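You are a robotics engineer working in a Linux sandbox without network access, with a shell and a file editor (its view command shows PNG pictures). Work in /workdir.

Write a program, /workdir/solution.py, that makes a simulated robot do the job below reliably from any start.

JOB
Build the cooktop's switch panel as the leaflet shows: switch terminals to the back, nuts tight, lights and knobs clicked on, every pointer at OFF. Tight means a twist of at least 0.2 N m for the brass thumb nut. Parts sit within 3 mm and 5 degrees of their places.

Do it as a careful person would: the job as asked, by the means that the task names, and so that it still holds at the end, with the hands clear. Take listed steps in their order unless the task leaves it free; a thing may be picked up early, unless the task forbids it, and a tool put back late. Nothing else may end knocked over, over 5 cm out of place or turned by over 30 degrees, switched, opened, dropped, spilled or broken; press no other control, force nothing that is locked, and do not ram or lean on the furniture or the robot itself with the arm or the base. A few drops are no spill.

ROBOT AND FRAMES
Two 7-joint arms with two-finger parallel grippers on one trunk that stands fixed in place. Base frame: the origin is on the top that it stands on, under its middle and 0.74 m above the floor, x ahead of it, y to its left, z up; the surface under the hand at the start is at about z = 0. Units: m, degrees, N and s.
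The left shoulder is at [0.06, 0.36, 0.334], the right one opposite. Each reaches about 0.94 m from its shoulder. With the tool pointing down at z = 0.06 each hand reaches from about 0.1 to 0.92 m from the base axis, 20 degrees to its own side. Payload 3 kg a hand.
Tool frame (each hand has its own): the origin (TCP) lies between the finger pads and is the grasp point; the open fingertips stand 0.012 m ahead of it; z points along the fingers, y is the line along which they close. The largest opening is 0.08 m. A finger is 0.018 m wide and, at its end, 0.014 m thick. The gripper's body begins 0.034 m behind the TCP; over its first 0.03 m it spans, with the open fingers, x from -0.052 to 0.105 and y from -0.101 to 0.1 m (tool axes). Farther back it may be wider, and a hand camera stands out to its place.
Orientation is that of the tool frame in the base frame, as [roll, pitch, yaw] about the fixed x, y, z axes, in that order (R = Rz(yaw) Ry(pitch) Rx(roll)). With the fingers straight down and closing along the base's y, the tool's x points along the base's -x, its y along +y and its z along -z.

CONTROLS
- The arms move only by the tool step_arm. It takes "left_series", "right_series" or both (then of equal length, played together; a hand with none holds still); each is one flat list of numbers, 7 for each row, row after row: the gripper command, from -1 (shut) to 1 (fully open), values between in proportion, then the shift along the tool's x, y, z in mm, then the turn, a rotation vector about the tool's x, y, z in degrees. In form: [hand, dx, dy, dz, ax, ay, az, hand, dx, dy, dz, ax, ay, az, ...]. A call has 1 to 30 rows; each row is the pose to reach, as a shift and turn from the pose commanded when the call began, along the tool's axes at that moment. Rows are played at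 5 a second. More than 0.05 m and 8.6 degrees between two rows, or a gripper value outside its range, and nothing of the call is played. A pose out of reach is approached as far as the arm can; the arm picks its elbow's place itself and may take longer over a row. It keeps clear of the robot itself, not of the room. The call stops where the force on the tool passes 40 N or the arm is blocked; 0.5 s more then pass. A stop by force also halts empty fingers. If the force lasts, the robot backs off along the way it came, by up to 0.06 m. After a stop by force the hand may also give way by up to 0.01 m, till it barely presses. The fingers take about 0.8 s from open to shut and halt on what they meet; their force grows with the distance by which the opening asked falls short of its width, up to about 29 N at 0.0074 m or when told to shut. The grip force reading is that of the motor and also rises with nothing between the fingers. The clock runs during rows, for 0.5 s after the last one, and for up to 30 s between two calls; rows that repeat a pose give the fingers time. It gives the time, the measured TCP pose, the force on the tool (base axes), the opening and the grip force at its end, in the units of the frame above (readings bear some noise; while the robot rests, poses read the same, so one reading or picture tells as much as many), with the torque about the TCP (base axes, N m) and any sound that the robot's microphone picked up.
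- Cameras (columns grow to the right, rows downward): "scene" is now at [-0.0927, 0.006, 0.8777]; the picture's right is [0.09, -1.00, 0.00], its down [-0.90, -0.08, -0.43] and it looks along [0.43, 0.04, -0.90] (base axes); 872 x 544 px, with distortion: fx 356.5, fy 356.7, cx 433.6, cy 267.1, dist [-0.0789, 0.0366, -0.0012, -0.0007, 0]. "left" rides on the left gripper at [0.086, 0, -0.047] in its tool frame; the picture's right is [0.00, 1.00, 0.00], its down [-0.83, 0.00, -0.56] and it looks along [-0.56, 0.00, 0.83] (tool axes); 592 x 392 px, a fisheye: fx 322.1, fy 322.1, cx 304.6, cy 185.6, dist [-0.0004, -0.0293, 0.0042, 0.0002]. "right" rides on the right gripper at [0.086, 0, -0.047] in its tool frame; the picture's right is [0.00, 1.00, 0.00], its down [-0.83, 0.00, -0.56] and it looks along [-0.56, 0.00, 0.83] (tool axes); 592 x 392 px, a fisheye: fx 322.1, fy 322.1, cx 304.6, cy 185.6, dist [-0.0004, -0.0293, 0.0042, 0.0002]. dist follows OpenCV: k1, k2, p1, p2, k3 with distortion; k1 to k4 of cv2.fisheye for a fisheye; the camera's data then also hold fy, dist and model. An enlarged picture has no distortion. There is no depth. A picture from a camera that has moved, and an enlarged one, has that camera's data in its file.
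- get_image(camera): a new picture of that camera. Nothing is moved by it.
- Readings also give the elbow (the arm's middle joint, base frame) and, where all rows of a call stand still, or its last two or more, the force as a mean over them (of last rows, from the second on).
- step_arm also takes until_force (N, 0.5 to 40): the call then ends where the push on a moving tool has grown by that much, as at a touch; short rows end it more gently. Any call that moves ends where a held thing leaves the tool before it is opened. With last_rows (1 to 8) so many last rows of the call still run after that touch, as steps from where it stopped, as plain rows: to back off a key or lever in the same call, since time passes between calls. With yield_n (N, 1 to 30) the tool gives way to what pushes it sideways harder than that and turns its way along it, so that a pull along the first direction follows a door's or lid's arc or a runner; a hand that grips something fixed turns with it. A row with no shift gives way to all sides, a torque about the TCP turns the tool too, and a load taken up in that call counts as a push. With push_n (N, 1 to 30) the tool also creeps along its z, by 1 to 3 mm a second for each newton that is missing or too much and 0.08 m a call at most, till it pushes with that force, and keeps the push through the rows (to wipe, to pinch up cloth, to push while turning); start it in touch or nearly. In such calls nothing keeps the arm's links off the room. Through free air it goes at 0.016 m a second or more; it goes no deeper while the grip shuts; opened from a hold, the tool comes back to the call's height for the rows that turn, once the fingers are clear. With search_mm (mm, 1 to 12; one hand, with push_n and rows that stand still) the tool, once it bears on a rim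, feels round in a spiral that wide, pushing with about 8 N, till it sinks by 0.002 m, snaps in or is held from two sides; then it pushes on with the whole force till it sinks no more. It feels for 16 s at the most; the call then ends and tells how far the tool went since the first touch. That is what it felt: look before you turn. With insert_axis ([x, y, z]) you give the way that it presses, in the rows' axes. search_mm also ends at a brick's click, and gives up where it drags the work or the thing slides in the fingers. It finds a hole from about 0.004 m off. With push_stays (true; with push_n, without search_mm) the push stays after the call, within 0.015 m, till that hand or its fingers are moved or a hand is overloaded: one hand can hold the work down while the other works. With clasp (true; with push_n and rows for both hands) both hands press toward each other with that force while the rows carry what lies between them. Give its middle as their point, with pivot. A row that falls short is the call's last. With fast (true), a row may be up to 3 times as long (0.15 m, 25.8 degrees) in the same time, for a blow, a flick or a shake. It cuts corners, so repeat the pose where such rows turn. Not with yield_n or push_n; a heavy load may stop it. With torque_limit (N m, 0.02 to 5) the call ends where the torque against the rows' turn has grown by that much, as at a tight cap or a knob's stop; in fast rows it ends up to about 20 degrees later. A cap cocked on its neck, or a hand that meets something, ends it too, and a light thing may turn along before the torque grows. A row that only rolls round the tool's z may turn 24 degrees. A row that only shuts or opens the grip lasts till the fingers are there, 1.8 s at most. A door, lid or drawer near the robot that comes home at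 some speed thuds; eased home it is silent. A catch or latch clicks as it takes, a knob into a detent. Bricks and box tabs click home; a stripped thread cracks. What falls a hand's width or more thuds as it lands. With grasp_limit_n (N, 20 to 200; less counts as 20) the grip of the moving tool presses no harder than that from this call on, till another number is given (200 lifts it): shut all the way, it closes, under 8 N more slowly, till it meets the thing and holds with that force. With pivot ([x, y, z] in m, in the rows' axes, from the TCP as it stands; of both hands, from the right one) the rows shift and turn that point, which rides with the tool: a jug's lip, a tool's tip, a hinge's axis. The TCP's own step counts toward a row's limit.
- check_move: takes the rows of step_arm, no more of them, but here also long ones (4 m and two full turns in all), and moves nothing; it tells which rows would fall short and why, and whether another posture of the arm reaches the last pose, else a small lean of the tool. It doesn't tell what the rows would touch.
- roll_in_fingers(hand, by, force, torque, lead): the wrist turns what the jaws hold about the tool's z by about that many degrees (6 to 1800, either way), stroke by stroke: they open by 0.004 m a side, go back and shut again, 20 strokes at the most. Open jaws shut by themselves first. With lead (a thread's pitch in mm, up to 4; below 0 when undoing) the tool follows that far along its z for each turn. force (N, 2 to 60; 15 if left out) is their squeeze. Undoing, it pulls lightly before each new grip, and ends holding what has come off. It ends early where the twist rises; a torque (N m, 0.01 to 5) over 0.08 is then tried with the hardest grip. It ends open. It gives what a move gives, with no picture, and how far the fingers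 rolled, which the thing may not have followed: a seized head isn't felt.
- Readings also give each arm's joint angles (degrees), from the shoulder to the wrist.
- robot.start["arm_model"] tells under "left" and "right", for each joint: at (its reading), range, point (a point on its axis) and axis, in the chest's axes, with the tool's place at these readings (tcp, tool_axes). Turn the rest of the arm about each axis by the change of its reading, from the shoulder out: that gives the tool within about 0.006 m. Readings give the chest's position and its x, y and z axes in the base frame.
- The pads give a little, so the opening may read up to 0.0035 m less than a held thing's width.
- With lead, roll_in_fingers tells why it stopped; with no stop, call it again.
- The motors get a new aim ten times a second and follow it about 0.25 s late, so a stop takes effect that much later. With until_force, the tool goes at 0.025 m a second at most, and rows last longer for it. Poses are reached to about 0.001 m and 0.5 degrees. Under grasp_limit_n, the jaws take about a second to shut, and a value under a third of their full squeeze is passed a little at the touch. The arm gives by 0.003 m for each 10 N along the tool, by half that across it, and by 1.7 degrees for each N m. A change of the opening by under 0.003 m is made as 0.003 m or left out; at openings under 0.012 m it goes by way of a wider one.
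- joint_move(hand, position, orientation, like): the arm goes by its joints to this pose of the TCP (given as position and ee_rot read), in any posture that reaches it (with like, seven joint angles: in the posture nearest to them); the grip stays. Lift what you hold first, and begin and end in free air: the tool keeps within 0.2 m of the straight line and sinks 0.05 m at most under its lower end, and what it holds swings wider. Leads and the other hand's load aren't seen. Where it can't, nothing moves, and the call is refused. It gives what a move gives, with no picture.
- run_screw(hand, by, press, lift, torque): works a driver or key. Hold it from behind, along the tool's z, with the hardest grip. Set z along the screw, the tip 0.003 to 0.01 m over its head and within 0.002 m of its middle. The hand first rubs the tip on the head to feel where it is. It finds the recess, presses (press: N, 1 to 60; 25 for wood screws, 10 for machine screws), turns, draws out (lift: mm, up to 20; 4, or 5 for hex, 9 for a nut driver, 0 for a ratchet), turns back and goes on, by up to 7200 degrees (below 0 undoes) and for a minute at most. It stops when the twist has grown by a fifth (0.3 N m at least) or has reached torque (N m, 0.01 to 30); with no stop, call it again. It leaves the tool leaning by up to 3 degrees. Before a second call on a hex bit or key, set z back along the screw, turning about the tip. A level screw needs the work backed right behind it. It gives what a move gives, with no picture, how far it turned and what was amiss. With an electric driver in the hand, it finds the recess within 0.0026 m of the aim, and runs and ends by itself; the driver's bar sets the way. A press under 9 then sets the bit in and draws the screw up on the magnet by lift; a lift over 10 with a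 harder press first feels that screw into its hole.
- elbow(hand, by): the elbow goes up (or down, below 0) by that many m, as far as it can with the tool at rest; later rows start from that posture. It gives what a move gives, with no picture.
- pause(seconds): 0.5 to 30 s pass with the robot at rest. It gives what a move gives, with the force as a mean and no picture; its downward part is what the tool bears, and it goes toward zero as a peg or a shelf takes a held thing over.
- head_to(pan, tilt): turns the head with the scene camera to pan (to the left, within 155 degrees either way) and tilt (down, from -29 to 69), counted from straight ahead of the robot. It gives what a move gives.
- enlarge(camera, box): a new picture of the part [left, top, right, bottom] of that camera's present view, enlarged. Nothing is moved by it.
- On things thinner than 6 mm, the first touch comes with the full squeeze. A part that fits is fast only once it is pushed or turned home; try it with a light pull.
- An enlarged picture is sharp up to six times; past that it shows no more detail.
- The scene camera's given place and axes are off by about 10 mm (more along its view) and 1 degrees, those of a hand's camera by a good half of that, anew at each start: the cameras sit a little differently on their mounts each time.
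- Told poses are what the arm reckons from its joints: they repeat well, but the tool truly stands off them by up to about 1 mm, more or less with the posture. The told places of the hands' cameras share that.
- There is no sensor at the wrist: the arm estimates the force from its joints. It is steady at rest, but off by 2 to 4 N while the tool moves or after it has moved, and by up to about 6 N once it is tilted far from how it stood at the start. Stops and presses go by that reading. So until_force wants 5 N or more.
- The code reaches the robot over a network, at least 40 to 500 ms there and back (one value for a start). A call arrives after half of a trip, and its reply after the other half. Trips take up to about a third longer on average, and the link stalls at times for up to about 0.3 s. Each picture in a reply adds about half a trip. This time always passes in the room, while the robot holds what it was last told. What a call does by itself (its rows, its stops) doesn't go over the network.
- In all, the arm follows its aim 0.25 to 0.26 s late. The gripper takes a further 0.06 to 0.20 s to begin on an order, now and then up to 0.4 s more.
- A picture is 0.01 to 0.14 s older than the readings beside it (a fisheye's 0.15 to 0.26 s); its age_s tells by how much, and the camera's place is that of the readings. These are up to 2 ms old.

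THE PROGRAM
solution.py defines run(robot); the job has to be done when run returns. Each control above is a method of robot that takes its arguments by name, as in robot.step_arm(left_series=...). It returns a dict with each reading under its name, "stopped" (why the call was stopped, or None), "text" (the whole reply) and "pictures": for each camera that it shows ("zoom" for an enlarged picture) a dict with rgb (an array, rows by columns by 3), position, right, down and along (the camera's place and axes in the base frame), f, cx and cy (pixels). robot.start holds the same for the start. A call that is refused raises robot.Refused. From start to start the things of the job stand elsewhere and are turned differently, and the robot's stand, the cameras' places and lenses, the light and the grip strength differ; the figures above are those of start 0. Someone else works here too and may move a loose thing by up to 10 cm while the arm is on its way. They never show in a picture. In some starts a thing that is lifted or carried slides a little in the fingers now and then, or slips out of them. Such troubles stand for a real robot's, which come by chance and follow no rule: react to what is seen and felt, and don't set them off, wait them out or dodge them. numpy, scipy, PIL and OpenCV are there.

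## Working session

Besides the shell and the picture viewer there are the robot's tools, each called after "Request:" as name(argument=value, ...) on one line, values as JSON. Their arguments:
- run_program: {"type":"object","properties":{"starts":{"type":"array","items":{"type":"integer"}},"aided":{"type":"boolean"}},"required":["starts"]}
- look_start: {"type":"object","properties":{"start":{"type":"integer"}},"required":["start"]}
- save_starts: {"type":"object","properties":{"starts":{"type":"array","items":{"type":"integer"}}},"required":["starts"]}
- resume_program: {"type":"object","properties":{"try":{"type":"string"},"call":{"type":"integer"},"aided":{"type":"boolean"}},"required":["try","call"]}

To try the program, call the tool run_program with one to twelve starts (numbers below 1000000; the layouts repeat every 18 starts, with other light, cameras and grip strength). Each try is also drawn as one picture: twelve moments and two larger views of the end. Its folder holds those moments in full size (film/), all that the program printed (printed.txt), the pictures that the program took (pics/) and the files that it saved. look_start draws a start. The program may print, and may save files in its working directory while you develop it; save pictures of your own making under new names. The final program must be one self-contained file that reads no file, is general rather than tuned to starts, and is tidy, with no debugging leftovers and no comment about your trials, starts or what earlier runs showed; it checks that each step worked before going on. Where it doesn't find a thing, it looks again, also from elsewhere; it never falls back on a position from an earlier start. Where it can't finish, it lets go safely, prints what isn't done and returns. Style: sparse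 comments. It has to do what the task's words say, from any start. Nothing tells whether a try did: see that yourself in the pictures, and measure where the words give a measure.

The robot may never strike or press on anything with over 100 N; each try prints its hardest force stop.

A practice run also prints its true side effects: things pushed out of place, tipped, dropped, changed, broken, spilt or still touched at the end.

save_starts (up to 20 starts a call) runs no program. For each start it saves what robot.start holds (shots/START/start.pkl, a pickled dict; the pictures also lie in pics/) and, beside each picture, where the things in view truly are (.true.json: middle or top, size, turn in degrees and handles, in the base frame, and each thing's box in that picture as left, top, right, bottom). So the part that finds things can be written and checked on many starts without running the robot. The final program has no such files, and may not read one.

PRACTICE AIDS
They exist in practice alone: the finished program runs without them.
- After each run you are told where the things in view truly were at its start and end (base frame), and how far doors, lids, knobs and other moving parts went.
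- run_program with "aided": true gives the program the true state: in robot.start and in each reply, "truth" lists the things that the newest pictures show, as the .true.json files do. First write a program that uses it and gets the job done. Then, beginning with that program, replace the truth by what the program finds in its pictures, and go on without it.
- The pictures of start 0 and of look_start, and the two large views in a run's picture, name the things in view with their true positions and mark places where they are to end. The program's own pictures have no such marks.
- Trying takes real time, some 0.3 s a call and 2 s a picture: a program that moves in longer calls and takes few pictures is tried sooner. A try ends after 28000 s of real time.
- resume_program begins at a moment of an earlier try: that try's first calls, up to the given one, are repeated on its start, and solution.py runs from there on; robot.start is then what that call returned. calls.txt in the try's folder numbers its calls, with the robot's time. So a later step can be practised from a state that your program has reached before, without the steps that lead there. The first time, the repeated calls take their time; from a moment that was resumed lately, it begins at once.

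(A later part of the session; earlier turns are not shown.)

```bash
cd /workdir; sed -n 330,608p dev/job.py; cat dev/wrap.py
```

```text
            # Only the shift across the line of sight can be trusted.
            sight = carry(before, kind.centre) - view.pose[:3, 3]
            up = (0, 0, 1) - sight * sight[2] / (sight @ sight)
            pose = shift(z=min((pose - before)[:3, 3] @ up / (up @ up + 0.03), 0)) @ before
        slide = twist(untwist(inv(tool) @ pose @ inv(load.seen)) * [1, 0, 1, 1, 1, 1])
        length, angle = apart(load.held, slide @ load.held)
        if max(length, angle) > 1.5:
            load.held, load.seen = slide @ load.held, slide @ load.seen
        if angle > 5:
            raise Trouble(f"the {kind.name} has turned in the fingers")

    def report(self, a): pass

    def bring(self, way):
        """Carries the load to the way: low and level if the arm can, so that it cannot fall far."""
        arm, other = way.arm, self.other(way.arm)
        self.feel()
        if other.parking != way.beside[0]:
            self.withdraw(arm)
            self.make_room(way)
        known = [part.name for part in [*self.parts, self.load.part]]
        unknown = [KINDS[name].height for name, count in NEEDED.items() if known.count(name) < count]
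        floor = max([0 if HOLDER.name in known else HOLDER.height, *unknown])
        line = self.low_line(way, min(norm(self.load.part.kind.half), 35), floor)
        if line:
            arm.retreat = []
            if not self.glide(arm, *line, speed=120):
                self.barred.append(way)
                raise Trouble(f"the {arm.side} arm was stopped on its way")
        else:
            self.withdraw(arm)
            self.enter(way)
        arm.retreat = way.poses[1::-1]

    def release(self):
        arm = self.load.arm
        self.grip(arm, max(self.load.grasp.width, self.load.gap + 1) + 8)
        arm.bear([])
        self.load = None
        self.withdraw(arm)

    def set_down(self):
        load, part = self.load, self.load.part
        pose = load.staging
        way = pose is not None and self.way_to_bench(load, pose)
        if not way:
            pose, way = next(self.stagings(load), (None, None))
        if not way:
            raise Trouble(f"there is no room to put the {part.name} down")
        self.bring(way)
        self.glide(load.arm, way.poses[1], shift(z=12) @ way.poses[2], speed=60)
        self.glide(load.arm, shift(z=-3) @ way.poses[2], speed=15, until_force=5)
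        self.feel()
        if part.stray or part.kind is LIGHT:
            self.lose(part, pose)
        else:
            part.pose = shift(*pose[:3, 3]) if part.kind.symmetric else pose
            self.parts.append(part)
        self.release()

    def lower(self, step, goal):
        """Feeds the part in, feeling for the seat if it stops short."""
        load, arm = self.load, self.load.arm

        def short():
            return not self.fast and (arm.pose @ load.held)[2, 3] - goal[2, 3] > step.slack

        tool = goal @ inv(load.held)
        if not self.glide(arm, shift(z=step.rise - step.stop) @ tool, speed=60):
            raise Trouble(f"the hand did not get over the seat of {step}")
        self.glide(arm, shift(z=0 if step.kind is LIGHT else -1.5) @ tool, speed=12, until_force=6)
        for _ in range(2):
            if short():
                self.feel_round(arm)
        self.feel()
        if short():
            raise Trouble(f"{step} did not go in")

    def place(self, step):
        load, arm = self.load, self.load.arm
        way = self.way_to_seat(load, step, self.cloud())
        load.failures += 1 if way else 2
        if not way:
            raise Trouble(f"the {arm.side} arm does not get to the seat of {step}")
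        self.bring(way)
        goal, self.fast, self.turned = way.poses[-1] @ load.held, False, 0
        self.check_load()
        self.lower(step, goal)
        self.placed = Part(step.kind, self.panel.pose @ step.seat, load.part.colour, fixed=True)
        self.parts.append(self.placed)
        self.release()

    def way_to_turn(self, step):
        """The way down to a nut on its stud and through one stroke of the wrist, and that stroke's angle."""
        for stroke in (120, 60, 30):
            tools = [(arm, self.seat(arm, step) @ shift(z=step.stop) @ turn("z", yaw) @ NUT.grasps[0].pose)
                     for arm in self.arms if arm.side in self.panels for yaw in ANY_YAW]
            way = cheapest(self.way_along(arm, [shift(z=40) @ tool, tool] + between(tool, tool @ turn("z", stroke), 4))
                           for arm, tool in tools)
            if way:
                return way, stroke
        raise Trouble(f"no hand can turn {step}")

    def stroke(self, arm, start, angle):
        """Turns the nut with the hardest grip. Once it is tight the pads slip, and the opening follows its facets."""
        due = self.turned > RUN_DOWN
        try:
            self.grip(arm, 0)
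            openings = [arm.gap]
            for pose in between(start, start @ turn("z", angle), 7 if due else 1):
                if not self.glide(arm, pose, torque_limit=0.8):
                    break
                openings.append(arm.gap)
            self.turned += apart(start, arm.pose)[1]
            self.fast = due and (np.ptp(openings) > 0.25 or "torque" in self.stopped)
        finally:
            self.grip(arm, 35)

    def tighten(self, step):
        way, angle = self.way_to_turn(step)
        arm = way.arm
        self.enter(way)
        self.barred.append(way)
        self.grip(arm, 35)
        arm.retreat = way.poses[:1]
        for i in range(int(1.4 * RUN_DOWN / angle)):
            start = shift(z=-min(self.turned / 360, step.stop)) @ way.poses[1]
            if not self.glide(arm, start, speed=120 if i else 30):
                raise Trouble(f"the fingers did not get round {step}")
            self.stroke(arm, start, angle)
            if self.fast:
                break
        self.withdraw(arm)

    def click(self, step):
        """Presses the placed part home with shut fingers."""
        cloud, touch = self.cloud(self.placed), shift(z=step.kind.height + 12) @ DOWN
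        way = cheapest(self.way_to(arm, self.seat(arm, step) @ turn("z", yaw) @ touch, 0, cloud, 16)
                       for arm in self.arms if arm.side in self.panels for yaw in ANY_YAW)
        if not way:
            raise Trouble(f"no hand gets to {step}")
        self.enter(way)
        self.barred.append(way)
        self.grip(way.arm, 0)
        way.arm.retreat = way.poses[1::-1]
        self.glide(way.arm, way.poses[1], shift(z=5) @ way.poses[2], speed=60)
        for force in (18, 28, 34):
            if not self.fast:
                self.glide(way.arm, shift(z=-18) @ way.poses[2], speed=6, until_force=force)
        self.withdraw(way.arm)

    def confirm(self, step):
        """Checks by eye that the placed part sits in its seat."""
        part, kind = self.placed, step.kind
        arm = min(self.arms, key=lambda arm: norm(arm.pose[:2, 3] - part.spot))
        seat = self.seat(arm, step)

        def seated(pose):
            off = inv(seat) @ pose
            return norm(off[:3, 3]) < 2.8 and (tilt(off) < 8 if kind.symmetric else apart(seat, pose)[1] < 4.5)

        self.grip(arm, 80)
        radius = min(norm(kind.half) + 12, 130)
        with contextlib.suppress(Trouble):
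            view = self.look(arm, carry(seat, kind.centre), (radius, radius, 20))
            view.screens += [solid for other in self.parts if other.fixed and other not in (part, self.panel)
                             for solid in other.solids if solid.vertices()[:, 2].max() > seat[2, 3] + 5]
            pose, support = fit([view], kind, seat, leeway(kind, 2.5, 5))
            self.report(locals())
            if support > 0.4 and seated(pose):
                return
        self.parts.remove(part)
        found = self.examine(step.name, carry(seat, kind.centre), seat)
        if seated(found.pose) if found else self.fast:
            self.parts = [other for other in self.parts if other is not found] + [part]
            return
        self.placed, self.lost[step.name] = None, seat
        raise Trouble(f"{step} does not sit right")

    def recover(self):
        """Gets the hands clear after a mishap."""
        load = self.load
        if load and load.gone():
            self.lose(load.part, load.arm.pose @ load.held)
            self.release()
        for arm in self.arms:
            self.withdraw(arm)

    @contextlib.contextmanager
    def retrying(self):
        try:
            yield
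        except Trouble as trouble:
            print(f"Trying again: {trouble}.")
            with contextlib.suppress(Trouble):
                self.recover()

    def take(self, step):
        def loose():
            return [part for part in self.parts if part.name == step.name and not part.fixed]

        if not loose() or (step.name in self.lost and self.count(step.name) < NEEDED[step.name]):
            self.search(step.name, self.lost.pop(step.name, None))
        self.lost.pop(step.name, None)
        if not loose():
            raise LookupError(f"no {step.name} was found")
        strays = [part for part in loose() if part.stray]
        _, load, way = self.direct([] if strays else loose(), step)
        if load:
            self.pick(load, way)
        elif not self.get_at(strays or loose(), step):
            self.barred = []
            for part in strays or loose():
                self.lose(part, part.pose)
            raise Trouble(f"no way was found to take the {step.name}")

    def do(self, step):
        self.barred, self.placed, tries = [], None, 0
        for _ in range(40):
            load = self.load
            with self.retrying():
                if self.placed and step.kind in FASTENED and not self.fast and tries < 4:
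                    tries += 1
                    (self.tighten if step.kind is NUT else self.click)(step)
                elif self.placed:
                    self.confirm(step)
                    if step.kind in FASTENED and not self.fast:
                        self.doubts.append(f"{step} may be loose")
                    return
                elif not load:
                    tries = 0
                    self.take(step)
                elif load.staging is not None or load.part.stray or load.failures > 1:
                    self.set_down()
                else:
                    self.place(step)
        raise LookupError(f"{step} could not be fitted")

    def fetch_early(self, part):
        """Moves a part to the open bench if it would be hard to get at once the panel is built up."""
        index = max(i for i, step in enumerate(STEPS) if step.name == part.name)
        self.parts += [Part(step.kind, self.panel.pose @ step.seat, fixed=True) for step in STEPS[:index]]
        easy = self.direct([part], STEPS[index])[1]
        del self.parts[len(self.parts) - index:]
        for _ in range(0 if easy else 8):
            with self.retrying():
                if self.load:
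                    return self.set_down()
                if part not in self.parts or not self.get_at([part], STEPS[index]):
                    return

    def begin(self):
        unseen = self.orient()
        self.sweep(unseen[unseen[:, 0] > 90], 8)
        for part in [part for part in self.parts if part.name in NEEDED and part.kind not in (SWITCH, PLATE)]:
            if norm(self.panel.cloud[:, :2] - part.spot, axis=1).min() < 110:
                self.fetch_early(part)

    def finish(self):
        """Puts down what is still held, and takes the hands clear."""
        for action in (self.recover, self.set_down, self.release, self.stow):
            with contextlib.suppress(Trouble):
                if self.load or action in (self.recover, self.stow):
                    action()


def run(robot):
    job, left = Job(robot), list(STEPS)
    try:
        job.begin()
        while left:
            job.do(left[0])
            left.pop(0)
    except (Trouble, LookupError) as trouble:
        print(f"Giving up: {trouble}.")
    job.finish()
    for doubt in job.doubts:
        print(f"Not sure: {doubt}.")
    print("Not done: " + ", ".join(map(str, left)) + "." if left else "The switch panel is built.")
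import sys,pickle,time,os,glob,traceback;sys.path.insert(0,'/workdir/dev')
import job,parts
from job import *
from tru import from_truth
np.set_printoptions(precision=2,suppress=True,linewidth=220)
ALL={n:k for n,k in vars(parts).items() if isinstance(k,Kind)}
def save(j,path):
    class P(pickle.Pickler):
        def persistent_id(s,o):
            if o is getattr(j,'robot',P): return 'robot'
            if isinstance(o,Kind): return next(n for n,k in ALL.items() if k is o)
            if isinstance(o,View): o.__dict__.pop('colours',None)
    P(open(path,'wb')).dump(vars(j) if isinstance(j,Job) else j)
def load(path,robot=0):
    class U(pickle.Unpickler):
        def persistent_load(s,i): return robot if i=='robot' else ALL[i]
    return U(open(path,'rb')).load()
class Dev(Job):
    n=0;clock=0;truth=None;k=0;troubles=0
    def log(s,*a): print('[%d %.0fs]'%(s.n,s.clock),*a,file=open('log.txt','a'))
    def call(s,control,**a):
        t=time.time();s.n+=1
        try: r=super().call(control,**a)
        except Trouble as e:
            s.n-=isinstance(e,Refusal);s.log('REFUSED' if isinstance(e,Refusal) else 'DROP',e,a.get('position') and np.array(a['position'])*1000,a.get('like') and np.round(a['like']),[x.pose[:3,3] for x in s.arms]);raise
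        s.clock=r.get('clock',s.clock);s.truth=r.get('truth',s.truth)
        arm=next((x for x in s.arms if a.get('hand')==x.side or x.side+'_series' in a),None)
        o={k:v for k,v in a.items() if 'series' not in k and k not in('position','orientation','like','hand')}
        if arm and control!='check_move':
            s.log(control,arm.side[0],o or '',arm.pose[:3,3].round(1),'gap %.1f'%arm.gap,'F',np.array(r[arm.side+'_ft_force']),'Tz',r[arm.side+'_torque'][2],(r['stopped'] or '')[:110].replace('the force on the tool changed by as much as was asked','TOUCH').split('; the comm')[0],
                  *[l for l in r['text'].split('\n') if 'heard' in l or 'slid' in l],'J%s'%arm.joints.round() if control=='joint_move' else '')
        elif control=='check_move':
            if 'fall short' in r['text']: s.log(control,r['text'][:300])
        else: s.log(control,o)
        if control=='roll_in_fingers': s.log('   rolled',r.get('fingers rolled'))
        if 'search_mm' in a: s.log('   TEXT',[l for l in r['text'].split('\n') if not l.startswith(('left_','right_','chest','head','clock'))])
        return r
    def true(s,kind,pose):
        if not s.truth: return ''
        T=[t for t in s.truth if kind.name in t['name']]
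        if not T: return ''
        mid=carry(pose,(*kind.middle,(kind.cloud[:,2].min()+kind.height)/2))
        t=min(T,key=lambda t:norm(np.array(t['centre'])*1000-mid))
        return 'true-est %s yaw %.1f'%((np.array(t['centre'])*1000-mid).round(1),(t['yaw']+90-heading(pose[:3,0])+180)%360-180)
    def say(s,*a): s.log('##',*a)
    def dump(s,tag,d):
        s.k+=1
        d={k:v for k,v in d.items() if k!='self'};v=d.get('view')
        if v is not None:
            import copy;v=d['view']=copy.copy(v);v.__dict__.pop('colours',None);v.smooth=None
        d["truth"]=s.truth;save(d,'%s_%04d.pkl'%(tag,s.n))
    def report(s,d):
        if 'load' in d:
            a=s.load.arm.pose@shift(z=8.4);k=s.load.part.kind;ref=s.load.arm.pose@(s.load.seen if 'fits' in d else s.load.held)
            s.say('LOAD' if 'fits' in d else 'GRASPED',s.load.part.name,*['%.2f %s'%(su,untwist(inv(a)@p@inv(ref)@a)[[0,1,2,4]].round(1)) for p,su in d.get('fits',[(d['pose'],s.load.support)])],s.true(k,s.load.arm.pose@s.load.held))
            s.dump('load',{k:d[k] for k in('load','view','pose')})
        else:
            s.say('SEATED',d['part'].name,'%.2f'%d['support'],untwist(inv(d['seat'])@d['pose']),s.true(d['part'].kind,d['seat']));s.dump('seat',{k:d[k] for k in('part','view','pose','seat')})
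    def check_load(s):
        h=s.load.held;super().check_load()
        if s.load.held is not h: s.say('SLID',untwist(s.load.held@inv(h)),s.true(s.load.part.kind,s.load.arm.pose@s.load.held))
    def pick(s,load,way):
        s.say('PICK',load.part.name,'stray'*load.part.stray,load.arm.side,load.part.spot,'cost %.0f'%way.cost,'' if load.staging is None else ('staging',load.staging[:2,3],'tilt %.0f'%tilt(load.staging)))
        return super().pick(load,way)
    def draw_out(s,part):
        s.say('DRAW',part.name,part.spot);r=super().draw_out(part);s.say('DRAWN',r,part.spot);return r
    def slide_out(s,part):
        s.say('SLIDE',part.pose[:3,3].round(),'tilt %.0f'%tilt(part.pose));return super().slide_out(part)
    def note(s,view,centre,radius):
        r=super().note(view,centre,radius)
        s.say('NOTE',*['| %s %s %.0f sc%.2f %s'%(p.name,p.pose[:3,3].round(),heading(p.pose[:3,0]),p.score,s.true(p.kind,p.pose) if view.screens and norm(p.spot-centre[:2])<25 else '') for p in r]);return r
    def prepare(s,arm,part=None):
        new=arm.side not in s.panels;super().prepare(arm,part)
        if new: s.say('CAL',arm.side,s.errors[arm.side],untwist(s.panels[arm.side]))
    def recover(s):
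        s.troubles+=1
        if s.troubles>12: raise LookupError('too many troubles')
        s.say('RECOVER',sys.exc_info()[1]);return super().recover()
    def search(s,name,last):
        s.say('SEARCH',name,last is not None and last[:3,3]);s.checkpoint(s.index,'lost%d'%s.n);r=super().search(name,last);return r
    def sweep(s,spots,views,lost=None): return super().sweep(spots,min(views,8),lost)
    def locate(s,views,name,point,guess):
        import copy
        V=[copy.copy(v) for v in views]
        for v in V: v.smooth=None;v.screens=list(v.screens)
        save(dict(views=V,name=name,point=point,guess=guess,parts=s.parts,scenery=s.scenery,panel=s.panel,leaflet=s.leaflet,arms=s.arms,truth=s.truth),'exam_%04d.pkl'%s.n)
        t=time.time();pose,sc=super().locate(views,name,point,guess)
        s.say('LOCATE',name,point.round(),len(views),'%.2f'%sc,pose is not None and (pose[:3,3].round(),'tilt %.0f'%tilt(pose)),'%.0fs'%(time.time()-t),s.truths(name));return pose,sc
    def truths(s,name): return [(t['centre'],t['tilt']) for t in s.truth or [] if KINDS[name].name in t['name'] and t['tilt']>5]
    def low_line(s,way,*a):
        r=super().low_line(way,*a);s.say('LINE',r and np.array([p[:3,3] for p in r[::len(r)//5+1]+r[-1:]]).round().astype(int).tolist());return r
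    inject=None;more=()
    def bring(s,way):
        if s.inject is None or s.load.staging is not None or s.load.part.stray: return super().bring(way)
        f,s.inject=s.inject,(s.more.pop(0) if s.more else None);arm=way.arm;s.make_room(way)
        line=s.low_line(way,20,0)
        if not line: s.withdraw(arm);s.enter(way);line=[arm.aim]*3;f=1
        k=max(int(len(line)*f)-2,1);arm.retreat=[]
        if k>1: s.glide(arm,*line[:k-1])
        a=s.series(arm,(line[k-1:]+line[-1:]*3)[:4]);r=np.reshape(a[arm.side+'_series'],(-1,7));r[:,0]=(arm.gap+7)/40-1;arm.opening=arm.gap+7
        s.call('step_arm',**{arm.side+'_series':r.ravel().tolist()});arm.aim=arm.pose;s.say('INJECTED',s.load.part.name,arm.pose[:3,3].round())
        raise Trouble('injected')
    def checkpoint(s,i,tag=None):
        s.call('pause',seconds=0.5);s.index=i;save(s,'state_%s.pkl'%(tag or '%02d'%i));s.say('CHECKPOINT',i,'call',s.n,time.strftime('%H:%M:%S'))
def main(robot,state=None,last=17,drops=(),seed=0,fetch=False,at=()):
    j=Dev(robot)
    if state:
        vars(j).update(load(state,robot))
        for a in j.arms: a.read(robot.start)
    else: j.begin();j.checkpoint(0)
    if fetch:
        for p in [p for p in j.parts if p.name in NEEDED and p.kind is not PLATE]:
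            j.troubles=0
            if norm(j.off_foot(p.spot))<175:
                for _ in range(3):
                    Q=[q for q in j.parts if q.name==p.name and norm(q.spot-p.spot)<80 and norm(j.off_foot(q.spot))<175]
                    if Q: j.fetch_early(Q[0])
    R=np.random.default_rng(seed+int(abs(j.panel.spot[1])))
    for i in range(j.index,last):
        try:
            j.troubles=0;j.inject=R.uniform(.15,1) if i in drops else None
            if at: j.inject,*j.more=at;at=()
            j.do(STEPS[i]);j.checkpoint(i+1)
        except Exception as e:
            j.say(traceback.format_exc());print('FAILED',i,repr(e));j.lost={}
            if j.load or not drops: break
            j.troubles=0;j.recover()
    if last==17: j.troubles=0;j.finish()
    print('done at',j.clock,j.doubts)
```

```bash
cd /workdir; cat dev/sight.py
```

```text
from view import *


# ----------------------------------------------------------------- looking

NEEDED = {"brown switch": 2, "white switch": 2, "plate": 1, "nut": 2, "red light": 1, "orange light": 1,
          "ring": 4, "knob": 4}
LOOSE = [(SWITCH, 0), (PLATE, 16), (NUT, 0), (RING, 0), (KNOB, 0), (LYING_LIGHT, 0), (HOLDER, 0)]
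HOLES = [shift(0, y, 20) for y in (-22, 22)]
KINDS = {name: kind for name in NEEDED for kind in (SWITCH, PLATE, NUT, LIGHT, RING, KNOB) if kind.name in name}
TELLTALES = {NUT: "brass", RING: "black", LIGHT: "lamp"}
SURE, LIKELY = 0.8, 0.55  # scores of a part that is located in several views
SKINS = {SWITCH: "solid", PLATE: "grey", KNOB: "grey", **TELLTALES}


def leeway(kind, length, angle):
    """A twist within the plane that a part rests on."""
    round_ = kind.symmetric and kind is not LYING_LIGHT
    return length, length, 0, 0, 0, 0 if round_ else min(angle, 100 * length / np.ptp(kind.cloud[:, 1]))


def overlap(a, b):
    return any((abs(carry(inv(p.pose), q.pose[:3, 3])[:2] - p.kind.middle) < p.kind.half + 5).all()
               for p, q in ((a, b), (b, a))) and {a.kind, b.kind} not in ({HOLDER, LIGHT}, {PLATE, REST})


def recognise(view, kind, pose):
    """The part that a likely pose shows, fitted to its edges."""
    pose, support = fit([view], kind, pose, leeway(kind, 3, 10))
    place = np.array([[*pose[:2, 3], heading(pose[:3, 0]) + yaw] for yaw in (0, 90, 180, 270)])
    scores = view.likeness(kind, place, pose[2, 3])
    if kind is SWITCH:
        fits = [fit([view], kind, pose @ turn("z", yaw), leeway(kind, 1.5, 3)) for yaw in (0, 90, 180, 270)]
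        best = np.argmax(scores * [share for _, share in fits])
        (pose, support), scores = fits[best], scores[best:]
    if not leeway(kind, 1, 1)[5]:
        pose = shift(*pose[:3, 3])
    part = Part(kind, pose, score=np.sqrt(scores[0]) * support)
    if kind is SWITCH:
        housing = np.vstack([kind.looks[1][2]] + [around((-22, 22), (-20, 20), 4) + [0, 0, z] for z in (8, 14, 20)])
        housing = housing[~np.any([s.hides(carry(inv(pose), view.pose[:3, 3]), housing) for s in kind.solids], 0)]
        tint = view.tint(carry(pose, housing)) - view.tint(carry(pose, around((-40, 40), (-40, 40), 4)))
        part.colour = "white" if tint @ (-2, 2, 1) > 0.1 else "brown"
    elif kind in (LIGHT, LYING_LIGHT):
        part.colour = "red" if view.share("red", carry(pose, kind.looks[0][2])) > 0.5 else "orange"
    return part


class Sight(Planner):
    """Keeps track of where the parts are."""

    def __init__(self, robot):
        super().__init__(robot)
        self.lenses, self.mounts, self.panels = {}, {}, {}
        self.errors = {camera: np.zeros(6) for camera in ("scene", "left", "right")}
        self.leaflet = None
        self.wanted, self.examined = NEEDED, []

    def picture(self, camera):
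        self.lenses[camera] = view = View(self.call("get_image", camera=camera)["pictures"][camera])
        view.pose = view.told @ twist(self.errors[camera])
        return view

    def look(self, arm, point, radii, screens=()):
        """An enlarged picture of a box around a point, from an arm's camera or else the head's."""
        camera = arm.side if arm else "scene"
        lens = self.lenses.get(camera) or self.picture(camera)
        if arm:
            lens.told = arm.pose @ self.mounts.setdefault(camera, inv(arm.pose) @ lens.told)
            screens = [*screens] + [box(*zip(low, high)).moved(arm.pose)
                                    for low, high, _ in zip(*hand_boxes(arm.gap))][:6]
        corners = point + np.multiply(radii, list(itertools.product((-1, 0, 1), repeat=3)))
        pixels = np.clip(lens.project(corners, lens.told @ twist(self.errors[camera])), 0, lens.size)
        if np.ptp(pixels, axis=0).min() < 20:
            raise Trouble("what is to be looked at is out of view")
        frame = np.r_[pixels.min(0), pixels.max(0)].astype(int).tolist()
        view = View(self.call("enlarge", camera=camera, box=frame)["pictures"]["zoom"], screens)
        view.pose, view.postures = view.told @ twist(self.errors[camera]), [arm.joints for arm in self.arms]
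        return view

    def blocked(self, eye, points, postures):
        """Which points the robot's own body hides from an eye."""
        balls = np.vstack([POLE[:8, 1:5]] + [np.c_[arm.balls(joints), arm.body[:, 4]][arm.body[:, 0] < 7]
                                           for arm, joints in zip(self.arms, postures)])
        ways, to_balls = points - eye, balls[:, :3] - eye
        along = np.clip(ways @ to_balls.T / (ways ** 2).sum(1)[:, None], 0, 1)
        return (norm(along[..., None] * ways[:, None] - to_balls, axis=2) < balls[:, 3] + 8).any(1)

    def vantage(self, arms, point, distance, yaws, best_lean=10):
        """The easiest way to point a hand at a point from a distance."""
        for leans in ((best_lean,), (-best_lean, 30), (45,)):
            ways = []
            for arm, yaw, lean in itertools.product(arms, yaws, leans):
                tool = shift(*point) @ turn("z", yaw) @ DOWN @ turn("y", lean) @ shift(z=-distance)
                way = arm.lowest(tool) > TRAVEL_FLOOR and self.way_along(arm, [tool])
                if way:
                    postures = [way.joints if a is arm else way.beside for a in self.arms]
                    if not self.blocked(carry(tool, (86, 0, -47)), np.array([point]), postures)[0]:
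                        way.cost += 0.15 * abs(way.joints - arm.joints).max()
                        ways.append(way)
            if ways:
                return cheapest(ways)
        return None

    def correct(self, camera, sightings, pose, doubt):
        """Fits a camera's place on its mount, and the pose of what it saw, to traced edges."""
        def misfit(v):
            moved = pose @ shift(*v[6:8]) @ turn("z", v[8])
            return np.concatenate([v / doubt] + [view.misfit(traced, moved, view.told @ twist(v[:6]))
                                                 * 8 / np.sqrt(len(traced[0])) for view, traced in sightings])

        v = least_squares(misfit, np.r_[self.errors[camera], 0, 0, 0]).x
        self.errors[camera] = v[:6]
        return pose @ shift(*v[6:8]) @ turn("z", v[8])

    def calibrate(self, arm, part):
        """Finds how the hand's camera sits by looking at a part from several sides; gives the part's pose."""
        pose, sightings = part.pose, []
        radii = np.r_[part.kind.half + 25, 20]
        for yaw in sorted(range(0, 360, 45), key=lambda yaw: (yaw + 45) % 360):
            count = len(sightings)
            aside = (0, 1, -1)[count % 3] * 0.3 * part.kind.half[1]
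            way = self.vantage([arm], carry(pose, (0, aside, 15)), (110, 190)[count % 2] if count else 270, [yaw])
            try:
                if not way:
                    continue
                self.enter(way)
                view = self.look(arm, pose[:3, 3], np.minimum(radii, 110) if count else radii + 45)
            except Trouble:
                continue
            seen = pose
            if not count:
                hits = view.find(part.kind, *((c - 210, c + 210) for c in pose[:2, 3]), pose[2, 3])
                seen = next((hit for score, hit in hits if score > 0.1 and apart(hit, pose)[0] < 90), pose)
            seen, _ = fit([view], part.kind, seen, np.add(leeway(part.kind, 9, 6), (0, 0, 9, 0, 0, 0)))
            seen, support = fit([view], part.kind, seen, (1.5, 1.5, 1.5, 1, 1, 1))
            if support > 0.45:
                sightings.append((view, view.trace(part.kind, seen)))
                if not count:
                    pose = shift(*seen[:2, 3], pose[2, 3]) @ turn("z", heading(seen[:3, 0]))
                pose = self.correct(arm.side, sightings, pose, [6, 6, 6, 0.6, 0.6, 0.6, 99, 99, 99])
        return pose if len(sightings) > 2 else None

    def prepare(self, arm, part=None):
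        """Calibrates an arm's camera before its first use: on the panel if it gets there, else on a part."""
        if arm.side in self.panels:
            return
        seen = self.calibrate(arm, self.panel)
        if seen is None and (part is None or self.calibrate(arm, part) is None):
            raise Trouble(f"the {arm.side} camera could not be calibrated")
        self.panels[arm.side] = self.panel.pose if seen is None else seen

    def stow(self):
        for arm in sorted(self.arms, key=lambda arm: arm.parking is not None):
            self.travel(arm, STOWED)

    def find_panel(self):
        self.stow()
        for pan, tilt in ((-10, 62), (-35, 60), (20, 64), (-10, 50)):
            self.call("head_to", pan=pan, tilt=tilt)
            hits = self.picture("scene").find(PANEL, (0, 700), (-1000, 1000))
            if hits and hits[0][0] > 0.06:
                view = self.look(None, hits[0][1][:3, 3], (130, 230, 20))
                pose, support = fit([view], PANEL, hits[0][1], leeway(PANEL, 5, 2))
                if support > 0.4:
                    self.panel = Part(PANEL, pose, fixed=True)
                    self.parts.append(self.panel)
                    return view.trace(PANEL, pose), view
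        raise Trouble("the panel was not found")

    def find_leaflet(self, view):
        view.pose = view.told @ twist(self.errors["scene"])
        guess = np.r_[carry(self.panel.pose, (260, 0, 0))[:2], heading(self.panel.pose[:3, 0])]
        (x, y, yaw), _ = best_of(lambda places: view.likeness(LEAFLET, places, 0), guess, (130, 190, 20), 6000, 5)
        self.leaflet = fit([view], LEAFLET, shift(x, y) @ turn("z", yaw), leeway(LEAFLET, 8, 2))[0]
        self.furnish(self.panel.pose, self.leaflet)

    def orient(self):
        """Finds the panel, and by it how the head's camera sits."""
        traced, view = self.find_panel()
        self.find_leaflet(self.lenses["scene"])
        tiles = self.tiles()
        arms = sorted(self.arms, key=lambda arm: abs(norm(self.panel.spot - arm.shoulder[:2]) - 480))
        self.prepare(arms[0])
        self.panel.pose = self.panels[arms[0].side]
        if norm(self.panel.spot - arms[1].shoulder[:2]) < 780:
            with contextlib.suppress(Trouble):
                self.prepare(arms[1])
        self.correct("scene", [(view, traced)], self.panel.pose, [10, 10, 12, 1, 1, 0.6, 0.2, 0.2, 0.05])
        self.find_leaflet(self.lenses["scene"])
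        return self.survey(tiles)

    def tiles(self):
        centres = carry(self.panel.pose, [(x, y, 0) for y in (0, 330, -400) for x in (190, -130)])
        return [(self.look(None, centre, (225, 230, 10)), centre) for centre in centres]

    def survey(self, tiles):
        """Notes what the head's pictures show; gives the spots of the bench that they leave unseen."""
        for view, centre in tiles:
            view.pose = view.told @ twist(self.errors["scene"])
            self.note(view, centre, 260)
        spots = self.spots()
        hidden = [self.blocked(view.pose[:3, 3], spots + step, view.postures) for step in circle(25, 0, count=4)]
        return spots[np.any(hidden, 0)]

    def spots(self):
        spots = carry(self.panel.pose, area(WORK_X, WORK_Y, 0, 30))
        return spots[np.min([norm(spots[:, :2] - arm.shoulder[:2], axis=1) for arm in self.arms], 0) > 105]

    def on_bench(self, point):
        x, y, _ = carry(inv(self.panel.pose), point)
        depth, side, _ = carry(inv(self.leaflet), point)
        return (WORK_X[0] - 30 < x < WORK_X[1] + 50 and WORK_Y[0] < y < WORK_Y[1] + 80
                and (depth < 0 or abs(side) > 210))

    def note(self, view, centre, radius):
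        """Updates the list of parts from a picture; gives those that it shows."""
        xs, ys = ((c - radius, c + radius) for c in centre[:2])
        hits = [(kind, Part(kind, pose)) for kind, z in LOOSE + [(PLATE, 0)] * bool(view.screens)
                for score, pose in view.find(kind, xs, ys, z) if score > 0.2]
        seen = [recognise(view, kind, hit.pose) for kind, hit in hits
                if self.on_bench(hit.pose[:3, 3])
                and not any((p.fixed or p.stray) and overlap(p, hit) for p in self.parts)]
        for holder in [p for p in seen + self.parts if p.kind is HOLDER and p.score > 0.35]:
            for hole in (holder.pose @ hole for hole in HOLES):
                if view.share("lamp", carry(hole, LIGHT.looks[0][2])) > 0.4:
                    seen.append(recognise(view, LIGHT, hole))
        shown = []
        for part in sorted(seen, key=lambda part: -part.score):
            if part.score < 0.35 or any(overlap(part, other) for other in shown):
                continue
            rivals = [other for other in self.parts if overlap(part, other)]
            same = next((other for other in rivals if other.kind is part.kind), None)
            if same and (view.screens or part.score > same.score):
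                same.pose, same.colour, same.score = part.pose, part.colour, part.score
            elif not same and all(part.score > other.score for other in rivals):
                self.parts = [other for other in self.parts if other not in rivals] + [part]
                same = part
            shown += [same] if same else []
        self.parts = [part for part in self.parts if part.fixed or part in shown
                      or norm(part.spot - centre[:2]) > radius or not self.gone(view, part)]
        return shown

    def gone(self, view, part):
        """Whether a hand's picture shows bare bench in place of a part."""
        points = carry(part.pose, part.kind.looks[0][2])
        return (view.screens and part.kind is not HOLDER and not part.stray and not view.hidden(points).any()
                and view.shows(view.project(points), 20).all() and view.share("wood", points) > 0.8)

    def count(self, name):
        return sum(part.name == name for part in self.parts)

    def missing(self):
        return any(self.count(name) < count for name, count in self.wanted.items())

    def evidence(self, view, name):
        """For each pixel: up to 1 where something unknown shows, -1 on bare bench, 0 where that cannot be told."""
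        kind, wood = KINDS[name], view.colours["wood"]
        known = view.silhouette(self.scenery + [solid for part in self.parts for solid in part.solids])
        alike = view.silhouette(view.screens + [s for part in self.parts if part.kind is kind for s in part.solids])
        telltale = ramp(view.colours[TELLTALES[kind]], 0.4, 0.9) if kind in TELLTALES else 0
        odd = np.maximum(telltale, 0.4 if kind in TELLTALES else 1)
        return np.where(alike, 0, np.where(known, telltale - 0.5 * wood, odd * (1 - wood) - wood)).astype(np.float32)

    def suspects(self, views, name, centre, radius, heights):
        """Points where pictures show something unknown of a part's size, the likeliest first."""
        ticks = [np.arange(c - radius, c + radius, 2.0) for c in centre[:2]]
        grid = np.stack(np.meshgrid(*ticks, heights), -1).transpose(2, 0, 1, 3)
        maps, size = [self.evidence(view, name) for view in views], min(norm(KINDS[name].half), 26)
        blobs = []
        for level in grid:
            plan = np.mean([np.nan_to_num(view.sample(m, level)) for view, m in zip(views, maps)], 0).clip(0)
            blobs.append(cv2.GaussianBlur(plan, (0, 0), size / 4) - cv2.GaussianBlur(plan, (0, 0), size * 0.7))
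        level, blobs = np.argmax(blobs, 0), np.max(blobs, 0)
        rows, columns = np.nonzero((blobs > 0.1) & (blobs == cv2.dilate(blobs, np.ones((15, 15)))))
        points = grid[level[rows, columns], rows, columns][np.argsort(-blobs[rows, columns])]
        hidden = self.blocked(views[0].pose[:3, 3], points, views[0].postures)
        return [point for point in points[~hidden] if self.on_bench(point)]

    def locate(self, views, name, point, guess):
        """The best pose for a part that lies anyhow near a point, and how well it matches."""
        kind, things = KINDS[name], cKDTree(self.cloud())
        maps = [self.evidence(view, name) for view in views]
        cloud = np.vstack([solid.filling() for solid in kind.solids if solid.top > solid.low]) - kind.centre
        cloud = cloud[::len(cloud) // 150 + 1]
        swing = np.minimum(1000 / np.ptp(cloud, axis=0)[[1, 0, 1]], 16)

        def inside(trials):
            points = cloud @ Rotation.from_rotvec(-trials[:, 3:], degrees=True).as_matrix() + trials[:, None, :3]
            seen = np.mean([np.nan_to_num(view.sample(m, points)).mean(1) for view, m in zip(views, maps)], 0)
            return seen + 0.05 * np.minimum(points[..., 2].min(1), 0)

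        def refined(middle):
            pose = middle @ shift(*-kind.centre)
            for scale in (1, 0.4):
                pose, support = fit(views, kind, pose, scale * np.r_[4, 4, 4, swing], pose @ shift(*kind.centre))
            middle = pose @ shift(*kind.centre)
            return support + 0.3 * inside(untwist(middle)[None])[0], middle

        def judged(middle):
            part = Part(kind, middle @ shift(*-kind.centre))
            lowest, skin = part.cloud[:, 2].min(), carry(part.pose, kind.solids[0].filling())
            if lowest < -3 or min(lowest, things.query(part.cloud)[0].min() - 4) > 3:
                return part.pose, 0
            score = np.mean([fit([view], kind, part.pose, (0.7, 0.7, 0.7, 0, 0, 0))[1] * view.explained(m, part.solids)
                             * ramp(view.share(SKINS[kind], skin), 0, 0.25) for view, m in zip(views, maps)])
            return part.pose, score + 0.3 * inside(untwist(middle)[None])[0]

        seeds = [best_of(inside, np.r_[suspect, v], (8, 8, 8, 50, 50, 50), 150, 14, 0.8)
                 for suspect in self.suspects(views, name, point, 80, np.arange(5, 76, 6.0))[:2]
                 for v in Rotation.random(24, 0).as_rotvec(degrees=True)]
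        starts = [twist(seed) for seed, _ in sorted(seeds, key=lambda seed: -seed[1])[:14]]
        if guess is not None:
            middle = guess @ shift(*kind.centre)
            starts += [middle] + [shift(*self.random.normal(0, 10, 2), -self.random.uniform(0, middle[2, 3])) @ middle
                                  @ twist(np.r_[0, 0, 0, self.random.normal(0, swing)]) for _ in range(8)]
        for view in views:
            view.screens += [solid for part in self.parts for solid in part.solids if solid.top > solid.low
                             and norm(solid.vertices() - point, axis=1).min() < 70 + 130 * (part.kind is PLATE)]
        best, found = (None, 0), []
        for _ in range(5):
            found = sorted(found + [refined(start) for start in starts], key=lambda hit: -hit[0])
            found = [hit for i, hit in enumerate(found)
                     if all(max(apart(hit[1], other[1]) / np.array([2, 8])) > 1 for other in found[:i])][:4]
            best = max([best] + [judged(middle) for _, middle in found], key=lambda hit: hit[1])
            if best[1] > SURE or not found:
                break
            flips = [np.eye(4)] * 2 + [turn(axis, angle) for axis, angle in (("z", 90), ("z", 180), ("x", 180))]
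            starts = [middle @ twist(self.random.normal(0, np.r_[4, 4, 4, 0.8 * swing])) @ flip
                      for _, middle in found[:3] for flip in flips]
        return best

    def examine(self, name, point, guess=None):
        """Looks at a point from three sides, and gives the part of that name if it lies there."""
        kind, views = KINDS[name], []
        radius = 190 if kind is PLATE else 70
        for yaw in (0, 120, 240):
            way = self.vantage(self.arms, point, 75 + radius, yaw + np.array([-30, 0, 30]), -12)
            with contextlib.suppress(Trouble):
                if way:
                    self.enter(way)
                    self.grip(way.arm, 80)
                    views.append(self.look(way.arm, point, (radius, radius, 30)))
        pose, score = self.locate(views, name, point, guess) if len(views) > 1 else (None, 0)
        if score < LIKELY:
            return None
        # A ring is alike on both sides; the plate's outline nearly so, but it does not fall end over end.
        lengthwise = (self.panel.pose if guess is None else guess)[:3, 1] @ pose[:3, 1]
        if (kind is RING and tilt(pose) > 90) or (kind is PLATE and lengthwise < 0):
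            pose = pose @ shift(z=kind.solids[0].top) @ turn("x", 180)
        lowest = carry(pose, kind.cloud)[:, 2].min()
        if (kind.unrest(pose) < 2.5 and abs(abs(lowest - 8) - 8) < 3 if kind is PLATE
                else kind.unrest(pose) < 12 and lowest < 3):
            for view in views:
                for part in self.note(view, pose[:2, 3], 100 if kind is PLATE else 40):
                    if part.kind.name == kind.name and norm(part.spot - pose[:2, 3]) < 12:
                        part.colour = name.removesuffix(kind.name).strip()
                        return part
        if kind.symmetric:
            pose = pose @ turn("z", heading(pose[2]))
        if kind is LIGHT and kind.unrest(pose) < 30:
            kind, pose = LYING_LIGHT, pose @ inv(LYING)
        self.parts.append(Part(kind, pose, name.removesuffix(kind.name).strip(), stray=True))
        return self.parts[-1]

    def follow(self, view, name, centre, radius):
        """Examines what is unknown in a picture, as long as a part is missing."""
        for point in self.suspects([view], name, centre, radius, [10.0])[:3]:
            if self.missing() and all(norm(point - other) > 30 for other in self.examined):
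                self.examined.append(point)
                self.examine(name, point)

    def sweep(self, spots, views, lost=None):
        """Looks at spots of the bench with the hands' cameras till nothing is missing; lost may lie anyhow."""
        for _ in range(views):
            if not self.missing() or not len(spots):
                break
            near = norm(spots[:, None] - spots, axis=2) < 130
            point = spots[near.sum(1).argmax()]
            done = norm(spots - point, axis=1) < 45
            way = self.vantage(self.arms, point, 240, self.random.uniform(0, 45) + np.arange(0, 360, 45))
            try:
                if way:
                    self.enter(way)
                    self.grip(way.arm, 80)
                    view = self.look(way.arm, point, (150, 150, 10))
                    around_ = [spots + step for step in circle(25, 10, count=4)]
                    done |= (norm(spots - point, axis=1) < 190) & np.all(
                        [view.shows(view.project(s)) & ~view.hidden(s)
                         & ~self.blocked(view.pose[:3, 3], s, view.postures) for s in around_], 0)
                    if lost:
                        self.follow(view, lost, point, 220)
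                    if self.missing():
                        self.note(view, point, 220)
            except Trouble as trouble:
                print(f"A look failed: {trouble}.")
            spots = spots[~done]

    def search(self, name, last_seen):
        """Looks for one more part: around its last pose, then from the head, then all over from the hands."""
        self.wanted, self.examined, spots = {name: self.count(name) + 1}, [], self.spots()
        if last_seen is not None:
            point = carry(last_seen, KINDS[name].centre) * [1, 1, 0.4]
            self.examine(name, point, last_seen)
            self.sweep(spots[norm(spots - point, axis=1) < 160], 3, name)
        if self.missing():
            self.stow()
            tiles = self.tiles()
            unseen = self.survey(tiles)
            self.sweep(unseen, 6)
            for view, centre in tiles:
                self.follow(view, name, centre, 240)
            self.sweep(unseen, 8, name)
            self.sweep(spots, 25, name)
```

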